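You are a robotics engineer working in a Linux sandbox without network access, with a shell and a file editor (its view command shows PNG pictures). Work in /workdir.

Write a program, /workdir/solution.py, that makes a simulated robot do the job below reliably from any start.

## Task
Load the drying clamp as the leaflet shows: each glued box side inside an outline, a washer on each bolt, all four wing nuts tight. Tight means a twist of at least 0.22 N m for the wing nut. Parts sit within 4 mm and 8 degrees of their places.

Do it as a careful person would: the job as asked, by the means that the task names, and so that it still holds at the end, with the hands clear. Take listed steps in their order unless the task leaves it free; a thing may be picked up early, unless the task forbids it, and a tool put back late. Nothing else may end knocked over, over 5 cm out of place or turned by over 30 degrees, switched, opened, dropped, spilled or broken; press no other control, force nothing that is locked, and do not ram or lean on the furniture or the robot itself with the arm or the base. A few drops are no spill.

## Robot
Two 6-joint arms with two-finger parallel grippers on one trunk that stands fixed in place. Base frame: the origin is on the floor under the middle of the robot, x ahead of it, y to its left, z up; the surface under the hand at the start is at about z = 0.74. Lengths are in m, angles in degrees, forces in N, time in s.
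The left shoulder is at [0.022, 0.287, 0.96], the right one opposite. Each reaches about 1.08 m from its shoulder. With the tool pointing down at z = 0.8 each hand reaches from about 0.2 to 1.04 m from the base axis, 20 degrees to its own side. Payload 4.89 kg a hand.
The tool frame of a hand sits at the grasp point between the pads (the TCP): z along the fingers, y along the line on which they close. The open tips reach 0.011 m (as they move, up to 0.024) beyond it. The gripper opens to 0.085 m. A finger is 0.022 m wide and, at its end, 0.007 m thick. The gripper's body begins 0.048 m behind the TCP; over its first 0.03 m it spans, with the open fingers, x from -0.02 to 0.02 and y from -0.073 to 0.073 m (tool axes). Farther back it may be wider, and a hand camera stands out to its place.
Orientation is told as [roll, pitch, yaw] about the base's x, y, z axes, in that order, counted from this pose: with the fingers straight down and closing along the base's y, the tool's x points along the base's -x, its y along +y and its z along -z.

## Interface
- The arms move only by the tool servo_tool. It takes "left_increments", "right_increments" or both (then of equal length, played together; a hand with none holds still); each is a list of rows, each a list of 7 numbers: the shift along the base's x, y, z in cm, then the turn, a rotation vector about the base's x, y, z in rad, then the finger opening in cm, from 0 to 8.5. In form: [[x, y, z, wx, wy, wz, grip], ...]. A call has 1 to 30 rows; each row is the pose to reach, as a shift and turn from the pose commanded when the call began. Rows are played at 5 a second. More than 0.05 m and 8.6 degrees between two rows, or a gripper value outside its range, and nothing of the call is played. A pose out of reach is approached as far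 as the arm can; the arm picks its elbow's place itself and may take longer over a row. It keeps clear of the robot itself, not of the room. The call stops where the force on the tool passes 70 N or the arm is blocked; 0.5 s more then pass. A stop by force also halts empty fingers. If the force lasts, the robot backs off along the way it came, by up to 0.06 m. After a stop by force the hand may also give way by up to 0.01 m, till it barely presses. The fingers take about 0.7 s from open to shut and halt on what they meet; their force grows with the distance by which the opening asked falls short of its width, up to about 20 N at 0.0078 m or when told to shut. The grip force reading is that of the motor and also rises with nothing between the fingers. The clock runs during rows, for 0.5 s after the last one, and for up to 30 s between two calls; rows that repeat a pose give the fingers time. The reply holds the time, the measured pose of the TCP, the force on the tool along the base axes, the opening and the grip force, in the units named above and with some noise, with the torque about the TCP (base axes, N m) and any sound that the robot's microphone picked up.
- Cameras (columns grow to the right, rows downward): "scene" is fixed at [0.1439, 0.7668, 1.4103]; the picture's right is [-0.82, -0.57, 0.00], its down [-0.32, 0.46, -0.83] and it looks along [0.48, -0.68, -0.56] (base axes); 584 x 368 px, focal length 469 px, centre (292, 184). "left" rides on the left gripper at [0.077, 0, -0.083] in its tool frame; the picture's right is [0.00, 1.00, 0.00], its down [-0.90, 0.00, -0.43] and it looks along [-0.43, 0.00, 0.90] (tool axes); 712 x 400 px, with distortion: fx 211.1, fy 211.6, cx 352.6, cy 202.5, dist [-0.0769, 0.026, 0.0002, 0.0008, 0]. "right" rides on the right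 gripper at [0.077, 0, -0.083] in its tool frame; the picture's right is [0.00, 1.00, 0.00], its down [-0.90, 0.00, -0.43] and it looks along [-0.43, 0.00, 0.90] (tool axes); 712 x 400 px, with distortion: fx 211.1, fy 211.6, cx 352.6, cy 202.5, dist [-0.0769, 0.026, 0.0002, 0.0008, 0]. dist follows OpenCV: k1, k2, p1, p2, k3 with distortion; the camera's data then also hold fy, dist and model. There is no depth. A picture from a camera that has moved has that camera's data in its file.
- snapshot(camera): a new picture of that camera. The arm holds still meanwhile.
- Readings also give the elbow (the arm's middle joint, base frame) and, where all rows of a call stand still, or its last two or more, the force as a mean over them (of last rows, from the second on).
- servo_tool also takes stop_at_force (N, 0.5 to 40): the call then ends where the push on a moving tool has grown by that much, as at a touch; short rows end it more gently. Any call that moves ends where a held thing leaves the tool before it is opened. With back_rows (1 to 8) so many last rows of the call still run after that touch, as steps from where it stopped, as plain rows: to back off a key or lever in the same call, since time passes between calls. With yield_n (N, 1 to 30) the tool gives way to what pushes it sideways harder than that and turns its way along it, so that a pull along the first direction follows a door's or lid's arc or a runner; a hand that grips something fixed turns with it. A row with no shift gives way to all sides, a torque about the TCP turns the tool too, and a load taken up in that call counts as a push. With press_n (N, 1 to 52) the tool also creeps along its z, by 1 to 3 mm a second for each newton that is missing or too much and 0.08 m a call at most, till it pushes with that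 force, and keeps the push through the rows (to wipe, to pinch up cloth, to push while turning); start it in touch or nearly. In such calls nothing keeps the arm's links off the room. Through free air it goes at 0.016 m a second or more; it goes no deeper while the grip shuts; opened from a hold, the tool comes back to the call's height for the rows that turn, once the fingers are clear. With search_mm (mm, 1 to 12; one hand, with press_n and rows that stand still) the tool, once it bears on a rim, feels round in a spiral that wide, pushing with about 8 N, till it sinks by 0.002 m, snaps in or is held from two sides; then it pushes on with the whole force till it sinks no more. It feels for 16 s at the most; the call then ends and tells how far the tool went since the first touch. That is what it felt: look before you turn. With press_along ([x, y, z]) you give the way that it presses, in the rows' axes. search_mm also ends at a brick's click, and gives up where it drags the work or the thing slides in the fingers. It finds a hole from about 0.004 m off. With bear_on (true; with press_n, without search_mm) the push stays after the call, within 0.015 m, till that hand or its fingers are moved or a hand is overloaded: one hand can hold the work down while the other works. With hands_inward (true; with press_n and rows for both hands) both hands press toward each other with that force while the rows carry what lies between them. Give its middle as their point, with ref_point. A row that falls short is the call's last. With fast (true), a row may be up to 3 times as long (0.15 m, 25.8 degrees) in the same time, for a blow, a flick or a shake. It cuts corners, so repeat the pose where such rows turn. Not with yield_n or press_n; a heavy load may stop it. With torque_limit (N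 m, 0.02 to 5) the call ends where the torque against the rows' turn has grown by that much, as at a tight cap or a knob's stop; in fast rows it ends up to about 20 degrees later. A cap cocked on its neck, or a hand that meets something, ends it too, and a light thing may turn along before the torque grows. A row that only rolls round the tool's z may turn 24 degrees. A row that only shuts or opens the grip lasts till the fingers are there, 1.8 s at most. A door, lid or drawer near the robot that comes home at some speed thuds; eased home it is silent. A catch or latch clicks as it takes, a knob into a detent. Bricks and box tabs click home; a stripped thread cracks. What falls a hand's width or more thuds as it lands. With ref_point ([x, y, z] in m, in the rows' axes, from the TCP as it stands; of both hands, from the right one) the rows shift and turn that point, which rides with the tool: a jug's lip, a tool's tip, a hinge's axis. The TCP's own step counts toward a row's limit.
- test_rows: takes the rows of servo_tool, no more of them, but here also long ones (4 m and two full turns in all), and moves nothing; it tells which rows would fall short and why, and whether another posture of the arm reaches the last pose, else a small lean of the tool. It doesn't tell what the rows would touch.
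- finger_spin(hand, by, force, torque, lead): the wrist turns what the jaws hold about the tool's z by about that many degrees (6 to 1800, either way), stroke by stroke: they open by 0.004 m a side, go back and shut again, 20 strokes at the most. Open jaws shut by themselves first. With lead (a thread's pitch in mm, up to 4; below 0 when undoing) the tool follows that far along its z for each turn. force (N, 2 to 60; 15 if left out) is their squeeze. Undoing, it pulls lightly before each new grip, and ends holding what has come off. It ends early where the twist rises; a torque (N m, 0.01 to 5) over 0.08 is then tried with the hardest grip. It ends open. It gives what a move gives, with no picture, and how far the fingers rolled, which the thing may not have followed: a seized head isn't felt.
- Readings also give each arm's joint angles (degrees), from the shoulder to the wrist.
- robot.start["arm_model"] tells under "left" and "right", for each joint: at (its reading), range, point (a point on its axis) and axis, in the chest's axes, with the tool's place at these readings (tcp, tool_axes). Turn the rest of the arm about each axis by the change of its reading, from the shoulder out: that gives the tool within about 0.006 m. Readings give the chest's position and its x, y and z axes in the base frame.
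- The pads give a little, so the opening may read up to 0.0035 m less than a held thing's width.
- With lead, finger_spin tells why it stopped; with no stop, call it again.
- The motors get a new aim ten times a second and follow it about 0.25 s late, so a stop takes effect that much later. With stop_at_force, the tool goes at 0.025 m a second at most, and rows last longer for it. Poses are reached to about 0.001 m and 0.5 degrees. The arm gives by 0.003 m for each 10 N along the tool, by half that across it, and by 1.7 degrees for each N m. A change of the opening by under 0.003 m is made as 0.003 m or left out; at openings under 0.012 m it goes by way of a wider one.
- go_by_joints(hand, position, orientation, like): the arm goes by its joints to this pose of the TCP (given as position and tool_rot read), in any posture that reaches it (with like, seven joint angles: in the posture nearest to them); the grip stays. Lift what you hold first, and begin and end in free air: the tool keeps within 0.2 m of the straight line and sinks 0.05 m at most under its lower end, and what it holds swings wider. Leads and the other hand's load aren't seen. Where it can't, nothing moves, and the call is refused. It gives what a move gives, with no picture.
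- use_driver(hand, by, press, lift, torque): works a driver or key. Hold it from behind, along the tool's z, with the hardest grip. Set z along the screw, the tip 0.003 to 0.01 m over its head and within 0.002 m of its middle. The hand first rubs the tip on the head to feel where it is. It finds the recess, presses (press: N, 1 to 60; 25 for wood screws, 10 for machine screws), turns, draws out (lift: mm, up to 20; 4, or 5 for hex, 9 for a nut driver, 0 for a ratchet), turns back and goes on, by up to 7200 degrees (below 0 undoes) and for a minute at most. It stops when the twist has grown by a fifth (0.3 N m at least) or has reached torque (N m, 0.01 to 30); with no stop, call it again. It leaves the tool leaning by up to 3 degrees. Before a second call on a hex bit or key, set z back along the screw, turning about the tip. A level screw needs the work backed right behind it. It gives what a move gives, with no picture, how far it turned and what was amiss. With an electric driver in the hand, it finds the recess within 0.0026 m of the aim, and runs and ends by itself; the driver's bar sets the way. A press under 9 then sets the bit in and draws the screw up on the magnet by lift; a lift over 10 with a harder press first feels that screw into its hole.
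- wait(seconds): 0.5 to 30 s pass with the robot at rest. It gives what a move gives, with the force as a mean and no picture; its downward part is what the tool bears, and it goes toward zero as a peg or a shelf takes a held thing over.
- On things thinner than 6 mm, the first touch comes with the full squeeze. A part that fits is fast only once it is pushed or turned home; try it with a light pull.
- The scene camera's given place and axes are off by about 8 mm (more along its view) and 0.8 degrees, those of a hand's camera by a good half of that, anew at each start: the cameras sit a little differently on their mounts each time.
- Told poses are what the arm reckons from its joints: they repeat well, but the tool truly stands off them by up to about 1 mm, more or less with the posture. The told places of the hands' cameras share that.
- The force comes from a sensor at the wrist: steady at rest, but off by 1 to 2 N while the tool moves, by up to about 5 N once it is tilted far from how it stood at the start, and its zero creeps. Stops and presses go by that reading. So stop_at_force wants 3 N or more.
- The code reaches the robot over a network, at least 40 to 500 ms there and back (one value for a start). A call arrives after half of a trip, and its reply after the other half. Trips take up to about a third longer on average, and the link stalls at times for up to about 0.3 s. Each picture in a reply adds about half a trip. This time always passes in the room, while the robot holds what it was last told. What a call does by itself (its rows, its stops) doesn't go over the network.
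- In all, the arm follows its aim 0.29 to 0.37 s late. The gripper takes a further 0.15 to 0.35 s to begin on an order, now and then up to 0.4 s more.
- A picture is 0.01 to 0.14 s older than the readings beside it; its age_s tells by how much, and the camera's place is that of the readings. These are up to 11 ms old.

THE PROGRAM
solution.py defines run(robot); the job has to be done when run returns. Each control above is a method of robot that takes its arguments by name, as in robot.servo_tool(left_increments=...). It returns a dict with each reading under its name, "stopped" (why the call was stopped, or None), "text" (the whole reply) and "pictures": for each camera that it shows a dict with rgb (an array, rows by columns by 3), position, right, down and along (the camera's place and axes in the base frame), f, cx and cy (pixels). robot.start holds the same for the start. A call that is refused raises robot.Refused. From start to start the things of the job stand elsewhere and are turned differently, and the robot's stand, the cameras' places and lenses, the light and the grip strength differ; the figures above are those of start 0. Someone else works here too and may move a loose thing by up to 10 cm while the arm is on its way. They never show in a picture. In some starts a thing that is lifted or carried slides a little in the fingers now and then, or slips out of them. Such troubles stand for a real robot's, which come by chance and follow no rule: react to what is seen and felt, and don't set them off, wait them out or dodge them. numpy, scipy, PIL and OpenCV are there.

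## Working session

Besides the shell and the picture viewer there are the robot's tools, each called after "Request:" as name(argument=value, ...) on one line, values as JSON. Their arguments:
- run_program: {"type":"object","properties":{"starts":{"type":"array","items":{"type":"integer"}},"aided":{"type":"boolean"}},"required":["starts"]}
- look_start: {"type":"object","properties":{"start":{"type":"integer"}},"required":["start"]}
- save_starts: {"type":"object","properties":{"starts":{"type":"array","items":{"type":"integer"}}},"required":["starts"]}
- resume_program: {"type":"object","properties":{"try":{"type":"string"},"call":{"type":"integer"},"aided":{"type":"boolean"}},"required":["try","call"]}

Start 0 reads:
clock: 0.0
left_position: [0.6538, 0.112, 1.012]
left_tool_rot: [0.0, 0.0, 0.1]
left_ft_force: [0.0, 0.0, 0.0]
left_ft_torque: [0.0, 0.0, 0.0]
left_width: 0.0851
left_grip_force: 0.1
left_joint angles: [15.9, 24.3, 0.0, 79.5, 103.8, 90.0, 15.9]
left_elbow: [0.2261, 0.3661, 1.347]
right_position: [0.4631, -0.3714, 1.0501]
right_tool_rot: [-0.1, -0.1, 0.0]
right_ft_force: [0.0, 0.0, 0.0]
right_ft_torque: [0.0, 0.0, 0.0]
right_width: 0.0851
right_grip_force: 0.0
right_joint angles: [-12.4, -13.8, 0.0, 115.7, 102.0, 90.0, -12.4]
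right_elbow: [-0.0371, -0.3909, 1.3731]
chest position: [0.0002, 0.0001, 0.9601]
chest axes: [[1.0, 0.0004, 0.0], [-0.0004, 1.0, 0.0], [0.0, 0.0, 1.0]]
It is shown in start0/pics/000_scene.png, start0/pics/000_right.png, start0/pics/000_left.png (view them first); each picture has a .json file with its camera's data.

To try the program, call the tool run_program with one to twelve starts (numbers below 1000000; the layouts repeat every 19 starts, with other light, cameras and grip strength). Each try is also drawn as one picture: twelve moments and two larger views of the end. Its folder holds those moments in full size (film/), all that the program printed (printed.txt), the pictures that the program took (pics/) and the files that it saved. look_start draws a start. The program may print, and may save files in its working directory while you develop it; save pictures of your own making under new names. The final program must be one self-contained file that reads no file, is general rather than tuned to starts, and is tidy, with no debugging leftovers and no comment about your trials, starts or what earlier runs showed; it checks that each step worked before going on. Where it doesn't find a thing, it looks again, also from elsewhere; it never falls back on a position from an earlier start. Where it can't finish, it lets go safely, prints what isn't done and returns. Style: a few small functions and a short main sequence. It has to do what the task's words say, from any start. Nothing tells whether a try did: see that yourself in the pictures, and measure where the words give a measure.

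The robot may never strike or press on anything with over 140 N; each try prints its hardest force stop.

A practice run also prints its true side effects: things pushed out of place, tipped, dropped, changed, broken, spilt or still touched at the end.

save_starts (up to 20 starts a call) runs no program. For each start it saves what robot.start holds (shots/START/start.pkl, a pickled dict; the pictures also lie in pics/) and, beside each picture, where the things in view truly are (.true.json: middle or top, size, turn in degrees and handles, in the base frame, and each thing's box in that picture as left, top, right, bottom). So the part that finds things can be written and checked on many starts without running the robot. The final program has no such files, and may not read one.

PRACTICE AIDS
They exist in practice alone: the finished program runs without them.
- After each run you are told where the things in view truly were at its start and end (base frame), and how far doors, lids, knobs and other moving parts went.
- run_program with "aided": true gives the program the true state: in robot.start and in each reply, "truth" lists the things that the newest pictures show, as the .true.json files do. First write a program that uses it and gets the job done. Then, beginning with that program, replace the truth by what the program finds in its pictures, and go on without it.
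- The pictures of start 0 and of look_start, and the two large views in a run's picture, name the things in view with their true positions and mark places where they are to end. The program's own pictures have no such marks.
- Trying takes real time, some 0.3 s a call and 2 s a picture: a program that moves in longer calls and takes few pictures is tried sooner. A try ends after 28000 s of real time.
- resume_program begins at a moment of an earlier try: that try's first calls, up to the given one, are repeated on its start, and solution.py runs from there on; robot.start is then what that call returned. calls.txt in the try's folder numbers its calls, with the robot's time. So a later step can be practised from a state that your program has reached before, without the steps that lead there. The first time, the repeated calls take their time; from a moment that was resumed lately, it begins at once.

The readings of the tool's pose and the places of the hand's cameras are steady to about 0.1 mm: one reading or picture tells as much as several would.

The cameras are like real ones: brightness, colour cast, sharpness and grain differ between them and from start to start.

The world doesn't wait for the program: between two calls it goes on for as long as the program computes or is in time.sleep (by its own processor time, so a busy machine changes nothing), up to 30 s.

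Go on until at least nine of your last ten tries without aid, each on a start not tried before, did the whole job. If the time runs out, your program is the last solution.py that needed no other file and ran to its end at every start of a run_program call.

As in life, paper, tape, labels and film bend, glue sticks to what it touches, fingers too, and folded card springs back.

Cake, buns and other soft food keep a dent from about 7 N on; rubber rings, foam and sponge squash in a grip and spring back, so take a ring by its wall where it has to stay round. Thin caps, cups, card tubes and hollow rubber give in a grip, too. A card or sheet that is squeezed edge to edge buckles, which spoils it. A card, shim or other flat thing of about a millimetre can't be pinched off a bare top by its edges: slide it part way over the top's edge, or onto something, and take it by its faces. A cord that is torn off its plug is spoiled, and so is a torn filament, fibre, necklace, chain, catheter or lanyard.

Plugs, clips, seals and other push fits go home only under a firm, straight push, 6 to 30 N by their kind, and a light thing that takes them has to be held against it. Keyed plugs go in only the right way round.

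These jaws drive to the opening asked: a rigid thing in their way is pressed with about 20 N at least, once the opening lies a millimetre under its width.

```bash
cd /workdir; ls -laR . | head -50; cat start0/pics/*.json; nproc; python3 -V; pip list 2>/dev/null
```

```text
.:
total 16
drwxr-xr-x  4 agent agent 4096 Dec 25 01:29 .
drwxr-xr-x 22 root  root  4096 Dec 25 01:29 ..
drwxr-xr-x  2 agent agent 4096 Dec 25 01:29 pics
drwxr-xr-x  3 agent agent 4096 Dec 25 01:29 start0

./pics:
total 8
drwxr-xr-x 2 agent agent 4096 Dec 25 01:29 .
drwxr-xr-x 4 agent agent 4096 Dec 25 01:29 ..

./start0:
total 12
drwxr-xr-x 3 agent agent 4096 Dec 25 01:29 .
drwxr-xr-x 4 agent agent 4096 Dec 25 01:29 ..
drwxr-xr-x 2 agent agent 4096 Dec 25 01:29 pics

./start0/pics:
total 1112
drwxr-xr-x 2 agent agent   4096 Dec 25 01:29 .
drwxr-xr-x 3 agent agent   4096 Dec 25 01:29 ..
-rw-r--r-- 1 agent agent    272 Jan  1  1970 000_left.json
-rw-r--r-- 1 agent agent 377637 Jan  1  1970 000_left.png
-rw-r--r-- 1 agent agent    271 Jan  1  1970 000_right.json
-rw-r--r-- 1 agent agent 407670 Jan  1  1970 000_right.png
-rw-r--r-- 1 agent agent    198 Jan  1  1970 000_scene.json
-rw-r--r-- 1 agent agent 326986 Jan  1  1970 000_scene.png
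{"position": [0.5768, 0.1105, 1.0944], "right": [-0.0022, 1.0, -0.0007], "down": [0.9023, 0.0024, 0.4311], "along": [0.4311, 0.0004, -0.9023], "f": 211.1, "cx": 352.6, "cy": 202.5, "fy": 211.6, "dist": [-0.0769, 0.026, 0.0002, 0.0008, 0], "model": "radial", "age_s": 0.04}{"position": [0.3854, -0.3705, 1.1329], "right": [0.0, 1.0, -0.0011], "down": [0.9018, 0.0005, 0.4321], "along": [0.4321, -0.0009, -0.9018], "f": 211.1, "cx": 352.6, "cy": 202.5, "fy": 211.6, "dist": [-0.0769, 0.026, 0.0002, 0.0008, 0], "model": "radial", "age_s": 0.038}{"position": [0.1439, 0.7668, 1.4103], "right": [-0.8186, -0.5744, 0.0], "down": [-0.3215, 0.4581, -0.8287], "along": [0.476, -0.6784, -0.5597], "f": 468.6, "cx": 292.0, "cy": 184.0, "age_s": 0.023}2
Python 3.13.15
```

View /workdir/start0/pics/000_scene.png

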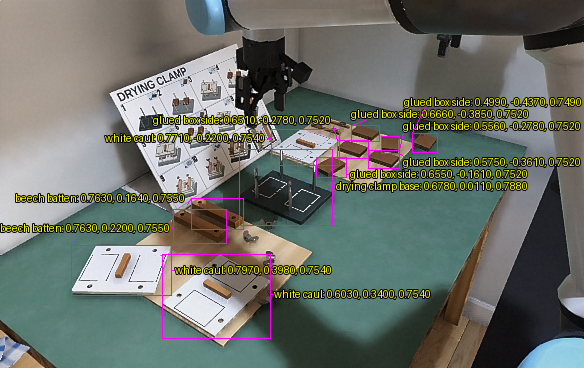

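View /workdir/start0/pics/000_left.png

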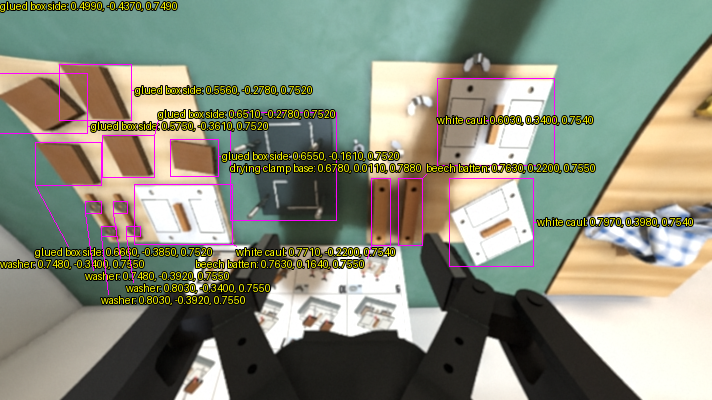

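View /workdir/start0/pics/000_right.png

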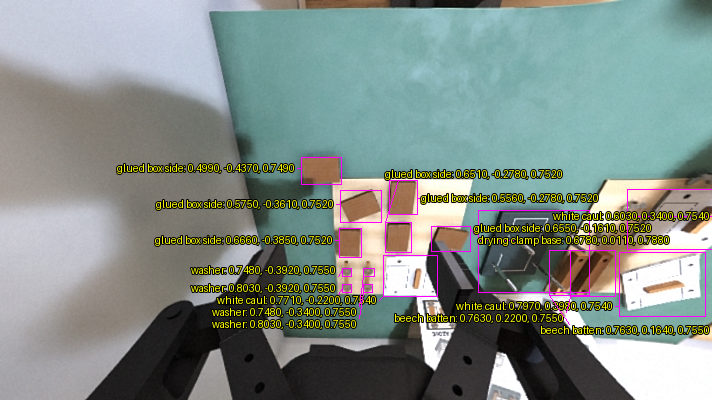

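Request:
save_starts(starts=[0,1,2,3,4,5,6,7,8,9,10,11,12,13,14,15,16,17,18])

```text
shots/0: start.pkl, pics/000_scene.true.json, pics/000_right.true.json, pics/000_left.true.json
shots/1: start.pkl, pics/000_scene.true.json, pics/000_right.true.json, pics/000_left.true.json
shots/2: start.pkl, pics/000_scene.true.json, pics/000_right.true.json, pics/000_left.true.json
shots/3: start.pkl, pics/000_scene.true.json, pics/000_right.true.json, pics/000_left.true.json
shots/4: start.pkl, pics/000_scene.true.json, pics/000_right.true.json, pics/000_left.true.json
shots/5: start.pkl, pics/000_scene.true.json, pics/000_right.true.json, pics/000_left.true.json
shots/6: start.pkl, pics/000_scene.true.json, pics/000_right.true.json, pics/000_left.true.json
shots/7: start.pkl, pics/000_scene.true.json, pics/000_right.true.json, pics/000_left.true.json
shots/8: start.pkl, pics/000_scene.true.json, pics/000_right.true.json, pics/000_left.true.json
shots/9: start.pkl, pics/000_scene.true.json, pics/000_right.true.json, pics/000_left.true.json
shots/10: start.pkl, pics/000_scene.true.json, pics/000_right.true.json, pics/000_left.true.json
shots/11: start.pkl, pics/000_scene.true.json, pics/000_right.true.json, pics/000_left.true.json
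shots/12: start.pkl, pics/000_scene.true.json, pics/000_right.true.json, pics/000_left.true.json
shots/13: start.pkl, pics/000_scene.true.json, pics/000_right.true.json, pics/000_left.true.json
shots/14: start.pkl, pics/000_scene.true.json, pics/000_right.true.json, pics/000_left.true.json
shots/15: start.pkl, pics/000_scene.true.json, pics/000_right.true.json, pics/000_left.true.json
shots/16: start.pkl, pics/000_scene.true.json, pics/000_right.true.json, pics/000_left.true.json
shots/17: start.pkl, pics/000_scene.true.json, pics/000_right.true.json, pics/000_left.true.json
shots/18: start.pkl, pics/000_scene.true.json, pics/000_right.true.json, pics/000_left.true.json
```

Request:
look_start(start=1)

```text
clock: 0.0
left_position: [0.6429, 0.1498, 1.0488]
left_tool_rot: [0.0, 0.0, 0.0]
left_ft_force: [0.0, 0.0, 0.0]
left_ft_torque: [0.0, 0.0, 0.0]
left_width: 0.0852
left_grip_force: 0.0
left_joint angles: [12.9, 19.6, 0.0, 80.6, 100.2, 90.0, 12.9]
left_elbow: [0.1968, 0.381, 1.3601]
right_position: [0.4454, -0.3408, 0.984]
right_tool_rot: [0.0, 0.0, 0.0]
right_ft_force: [0.0, 0.0, 0.0]
right_ft_torque: [0.0, 0.0, 0.0]
right_width: 0.0852
right_grip_force: 0.1
right_joint angles: [-8.3, -12.6, 0.0, 124.9, 112.3, 90.0, -8.3]
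right_elbow: [-0.031, -0.4002, 1.375]
chest position: [0.0, 0.0, 0.9602]
chest axes: [[1.0, 0.0004, 0.0], [-0.0004, 1.0, 0.0], [0.0, 0.0, 1.0]]
pictures: runs/002_start1/pics/000_scene.png, runs/002_start1/pics/000_right.png, runs/002_start1/pics/000_left.png
```

```bash
cd /workdir; ls -R shots/0 runs; cat shots/0/pics/000_scene.true.json; echo; cat shots/0/pics/000_left.true.json; echo; python3 -c "
import pickle
s=pickle.load(open('shots/0/start.pkl','rb'))
for k,v in s.items():
    if k!='pictures': print(k,':',v)
for k,v in s['pictures'].items():
    print(k,{a:(b if a!='rgb' else b.shape) for a,b in v.items()})
"; python3 -c "
import cv2,scipy,numpy,PIL;print(cv2.__version__,scipy.__version__,numpy.__version__,PIL.__version__)"; python3 -c "import matplotlib"; free -g
```

```text
runs:
002_start1

runs/002_start1:
pics

runs/002_start1/pics:
000_left.json
000_left.png
000_right.json
000_right.png
000_scene.json
000_scene.png

shots/0:
pics
start.pkl

shots/0/pics:
000_left.json
000_left.png
000_left.true.json
000_right.json
000_right.png
000_right.true.json
000_scene.json
000_scene.png
000_scene.true.json
{"time_s": 0.0, "things": [{"name": "drying clamp base", "centre": [0.678, 0.011, 0.788], "size": [0.18, 0.14, 0.097], "yaw": -180.0, "tilt": 0, "foot_top_z": [0.74, 0.837], "box": [239, 149, 332, 225]}, {"name": "glued box side", "centre": [0.655, -0.161, 0.752], "size": [0.048, 0.07, 0.012], "yaw": -10.0, "tilt": 0, "foot_top_z": [0.746, 0.758], "box": [316, 157, 346, 177]}, {"name": "glued box side", "centre": [0.575, -0.361, 0.752], "size": [0.048, 0.07, 0.012], "yaw": -157.0, "tilt": 0, "foot_top_z": [0.746, 0.758], "box": [381, 136, 399, 153]}, {"name": "white caul", "centre": [0.797, 0.398, 0.754], "size": [0.156, 0.128, 0.017], "yaw": 33.0, "tilt": 0, "foot_top_z":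 [0.746, 0.763], "box": [71, 245, 171, 295]}, {"name": "glued box side", "centre": [0.651, -0.278, 0.752], "size": [0.048, 0.07, 0.012], "yaw": -90.0, "tilt": 0, "foot_top_z": [0.746, 0.758], "box": [337, 140, 368, 158]}, {"name": "glued box side", "centre": [0.556, -0.278, 0.752], "size": [0.048, 0.07, 0.012], "yaw": -90.0, "tilt": 0, "foot_top_z": [0.746, 0.758], "box": [368, 150, 399, 168]}, {"name": "white caul", "centre": [0.603, 0.34, 0.754], "size": [0.156, 0.128, 0.017], "yaw": -90.0, "tilt": 0, "foot_top_z": [0.746, 0.763], "box": [162, 254, 270, 338]}, {"name": "glued box side", "centre": [0.666, -0.385, 0.752], "size": [0.048, 0.07, 0.012], "yaw": 88.0, "tilt": 0, "foot_top_z": [0.746, 0.758], "box": [351, 125, 379, 141]}, {"name": "glued box side", "centre": [0.499, -0.437, 0.749], "size": [0.048, 0.07, 0.012], "yaw": 2.0, "tilt": 8, "foot_top_z": [0.74, 0.759], "box": [412, 133, 437, 152]}, {"name": "white caul", "centre": [0.771, -0.22, 0.754], "size": [0.156, 0.128, 0.017], "yaw": -90.0, "tilt": 0, "foot_top_z": [0.746, 0.763], "box": [271, 129, 339, 165]}, {"name": "beech batten", "centre": [0.763, 0.22, 0.755], "size": [0.026, 0.132, 0.018], "yaw": -90.0, "tilt": 0, "foot_top_z": [0.746, 0.764], "box": [173, 209, 226, 243]}, {"name": "beech batten", "centre": [0.763, 0.164, 0.755], "size": [0.026, 0.132, 0.018], "yaw": -90.0, "tilt": 0, "foot_top_z": [0.746, 0.764], "box": [191, 198, 243, 229]}, {"name": "washer", "centre": [0.748, -0.34, 0.755], "size": [0.024, 0.023, 0.002], "yaw": -90.0, "tilt": 0, "foot_top_z": [0.754, 0.756]}, {"name": "washer", "centre": [0.748, -0.392, 0.755], "size": [0.024, 0.023, 0.002], "yaw": -90.0, "tilt": 0, "foot_top_z": [0.754, 0.756]}, {"name": "washer", "centre": [0.803, -0.34, 0.755], "size": [0.024, 0.023, 0.002], "yaw":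 -90.0, "tilt": 0, "foot_top_z": [0.754, 0.756]}, {"name": "washer", "centre": [0.803, -0.392, 0.755], "size": [0.024, 0.023, 0.002], "yaw": -90.0, "tilt": 0, "foot_top_z": [0.754, 0.756]}]}
{"time_s": 0.0, "things": [{"name": "drying clamp base", "centre": [0.678, 0.011, 0.788], "size": [0.18, 0.14, 0.097], "yaw": -180.0, "tilt": 0, "foot_top_z": [0.74, 0.837], "box": [230, 112, 336, 220]}, {"name": "glued box side", "centre": [0.655, -0.161, 0.752], "size": [0.048, 0.07, 0.012], "yaw": -10.0, "tilt": 0, "foot_top_z": [0.746, 0.758], "box": [170, 139, 218, 176]}, {"name": "glued box side", "centre": [0.575, -0.361, 0.752], "size": [0.048, 0.07, 0.012], "yaw": -157.0, "tilt": 0, "foot_top_z": [0.746, 0.758], "box": [-6, 73, 87, 133]}, {"name": "white caul", "centre": [0.797, 0.398, 0.754], "size": [0.156, 0.128, 0.017], "yaw": 33.0, "tilt": 0, "foot_top_z": [0.746, 0.763], "box": [449, 178, 533, 266]}, {"name": "glued box side", "centre": [0.651, -0.278, 0.752], "size": [0.048, 0.07, 0.012], "yaw": -90.0, "tilt": 0, "foot_top_z": [0.746, 0.758], "box": [102, 135, 154, 177]}, {"name": "glued box side", "centre": [0.556, -0.278, 0.752], "size": [0.048, 0.07, 0.012], "yaw": -90.0, "tilt": 0, "foot_top_z": [0.746, 0.758], "box": [59, 64, 131, 120]}, {"name": "white caul", "centre": [0.603, 0.34, 0.754], "size": [0.156, 0.128, 0.017], "yaw": -90.0, "tilt": 0, "foot_top_z": [0.746, 0.763], "box": [437, 78, 554, 165]}, {"name": "glued box side", "centre": [0.666, -0.385, 0.752], "size": [0.048, 0.07, 0.012], "yaw": 88.0, "tilt": 0, "foot_top_z": [0.746, 0.758], "box": [35, 142, 101, 185]}, {"name": "glued box side", "centre": [0.499, -0.437, 0.749], "size": [0.048, 0.07, 0.012], "yaw": 2.0, "tilt": 8, "foot_top_z": [0.74, 0.759], "box": [-246, -46, -23, 59]}, {"name": "white caul",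 "centre": [0.771, -0.22, 0.754], "size": [0.156, 0.128, 0.017], "yaw": -90.0, "tilt": 0, "foot_top_z": [0.746, 0.763], "box": [134, 184, 232, 244]}, {"name": "beech batten", "centre": [0.763, 0.22, 0.755], "size": [0.026, 0.132, 0.018], "yaw": -90.0, "tilt": 0, "foot_top_z": [0.746, 0.764], "box": [398, 178, 422, 245]}, {"name": "beech batten", "centre": [0.763, 0.164, 0.755], "size": [0.026, 0.132, 0.018], "yaw": -90.0, "tilt": 0, "foot_top_z": [0.746, 0.764], "box": [371, 178, 390, 245]}, {"name": "washer", "centre": [0.748, -0.34, 0.755], "size": [0.024, 0.023, 0.002], "yaw": -90.0, "tilt": 0, "foot_top_z": [0.754, 0.756], "box": [113, 201, 127, 213]}, {"name": "washer", "centre": [0.748, -0.392, 0.755], "size": [0.024, 0.023, 0.002], "yaw": -90.0, "tilt": 0, "foot_top_z": [0.754, 0.756], "box": [85, 201, 101, 213]}, {"name": "washer", "centre": [0.803, -0.34, 0.755], "size": [0.024, 0.023, 0.002], "yaw": -90.0, "tilt": 0, "foot_top_z": [0.754, 0.756], "box": [126, 226, 140, 236]}, {"name": "washer", "centre": [0.803, -0.392, 0.755], "size": [0.024, 0.023, 0.002], "yaw": -90.0, "tilt": 0, "foot_top_z": [0.754, 0.756], "box": [101, 226, 116, 236]}]}
stopped : None
text : clock: 0.0
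left_position: [0.6538, 0.112, 1.012]
left_tool_rot: [0.0, 0.0, 0.1]
left_ft_force: [0.0, 0.0, 0.0]
left_ft_torque: [0.0, 0.0, 0.0]
left_width: 0.0851
left_grip_force: 0.1
left_joint angles: [15.9, 24.3, 0.0, 79.5, 103.8, 90.0, 15.9]
left_elbow: [0.2261, 0.3661, 1.347]
right_position: [0.4631, -0.3714, 1.0501]
right_tool_rot: [-0.1, -0.1, 0.0]
right_ft_force: [0.0, 0.0, 0.0]
right_ft_torque: [0.0, 0.0, 0.0]
right_width: 0.0851
right_grip_force: 0.0
right_joint angles: [-12.4, -13.8, 0.0, 115.7, 102.0, 90.0, -12.4]
right_elbow: [-0.0371, -0.3909, 1.3731]
chest position: [0.0002, 0.0001, 0.9601]
chest axes: [[1.0, 0.0004, 0.0], [-0.0004, 1.0, 0.0], [0.0, 0.0, 1.0]]
clock : 0.0
left_position : [0.6538, 0.112, 1.012]
left_tool_rot : [0.0, 0.0, 0.1]
left_ft_force : [0.0, 0.0, 0.0]
left_ft_torque : [0.0, 0.0, 0.0]
left_width : 0.0851
left_grip_force : 0.1
left_joint angles : [15.9, 24.3, 0.0, 79.5, 103.8, 90.0, 15.9]
left_elbow : [0.2261, 0.3661, 1.347]
right_position : [0.4631, -0.3714, 1.0501]
right_tool_rot : [-0.1, -0.1, 0.0]
right_ft_force : [0.0, 0.0, 0.0]
right_ft_torque : [0.0, 0.0, 0.0]
right_width : 0.0851
right_grip_force : 0.0
right_joint angles : [-12.4, -13.8, 0.0, 115.7, 102.0, 90.0, -12.4]
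right_elbow : [-0.0371, -0.3909, 1.3731]
chest position : [0.0002, 0.0001, 0.9601]
chest axes : [[1.0, 0.0004, 0.0], [-0.0004, 1.0, 0.0], [0.0, 0.0, 1.0]]
arm_model : {'left': {'at': [15.87, 24.26, 0.0, 79.53, 103.85, 89.98, 15.95], 'range': [[-170.0, 170.0], [-95.0, 112.0], [0.0, 0.0], [2.0, 164.0], [-66.0, 273.0], [-170.0, 170.0], [-175.0, 175.0]], 'point': [[0.06, 0.42, 0.0], [0.0223, 0.2873, 0.0], [0.0223, 0.2873, 0.0], [0.2261, 0.3655, 0.3875], [0.5922, 0.2614, 0.294], [0.5575, 0.1393, 0.294], [0.6538, 0.1119, 0.1941]], 'axis': [[0.0, 0.0, -1.0], [0.2734, 0.9619, 0.0], [0.0, 0.0, 0.0], [0.2734, 0.9619, 0.0], [-0.2734, -0.9619, 0.0], [0.9619, -0.2734, 0.001], [-0.0008, 0.0006, 1.0]], 'slides': [False, False, False, False, False, False, False], 'tcp': [0.6539, 0.1118, 0.0521], 'tool_axes': [[-1.0, -0.0014, -0.0008], [-0.0014, 1.0, -0.0006], [0.0008, -0.0006, -1.0]]}, 'right': {'at': [-12.39, -13.76, 0.0, 115.65, 102.02, 90.04, -12.36], 'range': [[-170.0, 170.0], [-95.0, 112.0], [0.0, 0.0], [2.0, 164.0], [-66.0, 273.0], [-170.0, 170.0], [-175.0, 175.0]], 'point': [[0.06, -0.42, 0.0], [0.0896, -0.2852, 0.0], [0.0896, -0.2852, 0.0], [-0.0372, -0.3915, 0.4128], [0.3374, -0.4738, 0.332], [0.3647, -0.3497, 0.332], [0.4625, -0.3713, 0.2322]], 'axis': [[0.0, 0.0, 1.0], [0.2145, 0.9767, 0.0], [0.0, 0.0, 0.0], [0.2145, 0.9767, 0.0], [-0.2145, -0.9767, 0.0], [-0.9767, 0.2145, -0.0021], [0.0019, -0.0012, -1.0]], 'slides': [False, False, False, False, False, False, False], 'tcp': [0.4628, -0.3715, 0.0902], 'tool_axes': [[-1.0, 0.0005, -0.0019], [0.0005, 1.0, -0.0012], [0.0019, -0.0012, -1.0]]}}
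scene {'position': array([0.1439, 0.7668, 1.4103]), 'right': array([-0.8186, -0.5744,  0.    ]), 'down': array([-0.3215,  0.4581, -0.8287]), 'along': array([ 0.476 , -0.6784, -0.5597]), 'f': 468.6, 'cx': 292.0, 'cy': 184.0, 'age_s': 0.023, 'rgb': (368, 584, 3)}
right {'position': array([ 0.3854, -0.3705,  1.1329]), 'right': array([ 0.    ,  1.    , -0.0011]), 'down': array([9.018e-01, 5.000e-04, 4.321e-01]), 'along': array([ 4.321e-01, -9.000e-04, -9.018e-01]), 'f': 211.1, 'cx': 352.6, 'cy': 202.5, 'fy': 211.6, 'dist': array([-0.0769,  0.026 ,  0.0002,  0.0008,  0.    ]), 'model': 'radial', 'age_s': 0.038, 'rgb': (400, 712, 3)}
left {'position': array([0.5768, 0.1105, 1.0944]), 'right': array([-2.2e-03,  1.0e+00, -7.0e-04]), 'down': array([0.9023, 0.0024, 0.4311]), 'along': array([ 4.311e-01,  4.000e-04, -9.023e-01]), 'f': 211.1, 'cx': 352.6, 'cy': 202.5, 'fy': 211.6, 'dist': array([-0.0769,  0.026 ,  0.0002,  0.0008,  0.    ]), 'model': 'radial', 'age_s': 0.04, 'rgb': (400, 712, 3)}
4.12.0 1.16.1 2.3.5 12.3.0
               total        used        free      shared  buff/cache   available
Mem:               3           0           3           0           0           3
Swap:              0           0           0Traceback (most recent call last):
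  File "<string>", line 1, in <module>
    import matplotlib
ModuleNotFoundError: No module named 'matplotlib'
```

View /workdir/runs/002_start1/pics/000_scene.png

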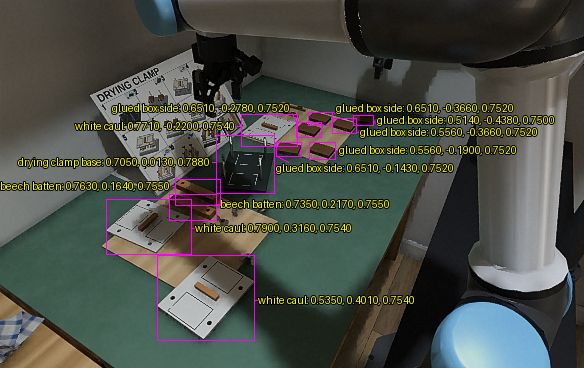

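```bash
cd /workdir; mkdir -p v; python3 -c "
import cv2
im=cv2.imread('shots/0/pics/000_scene.png')
cv2.imwrite('v/a.png',cv2.resize(im[20:360,60:460],None,fx=4,fy=4,interpolation=cv2.INTER_CUBIC))
im=cv2.imread('shots/0/pics/000_left.png')
cv2.imwrite('v/b.png',cv2.resize(im,None,fx=2.5,fy=2.5,interpolation=cv2.INTER_CUBIC))
"
```

```text
(no output)
```

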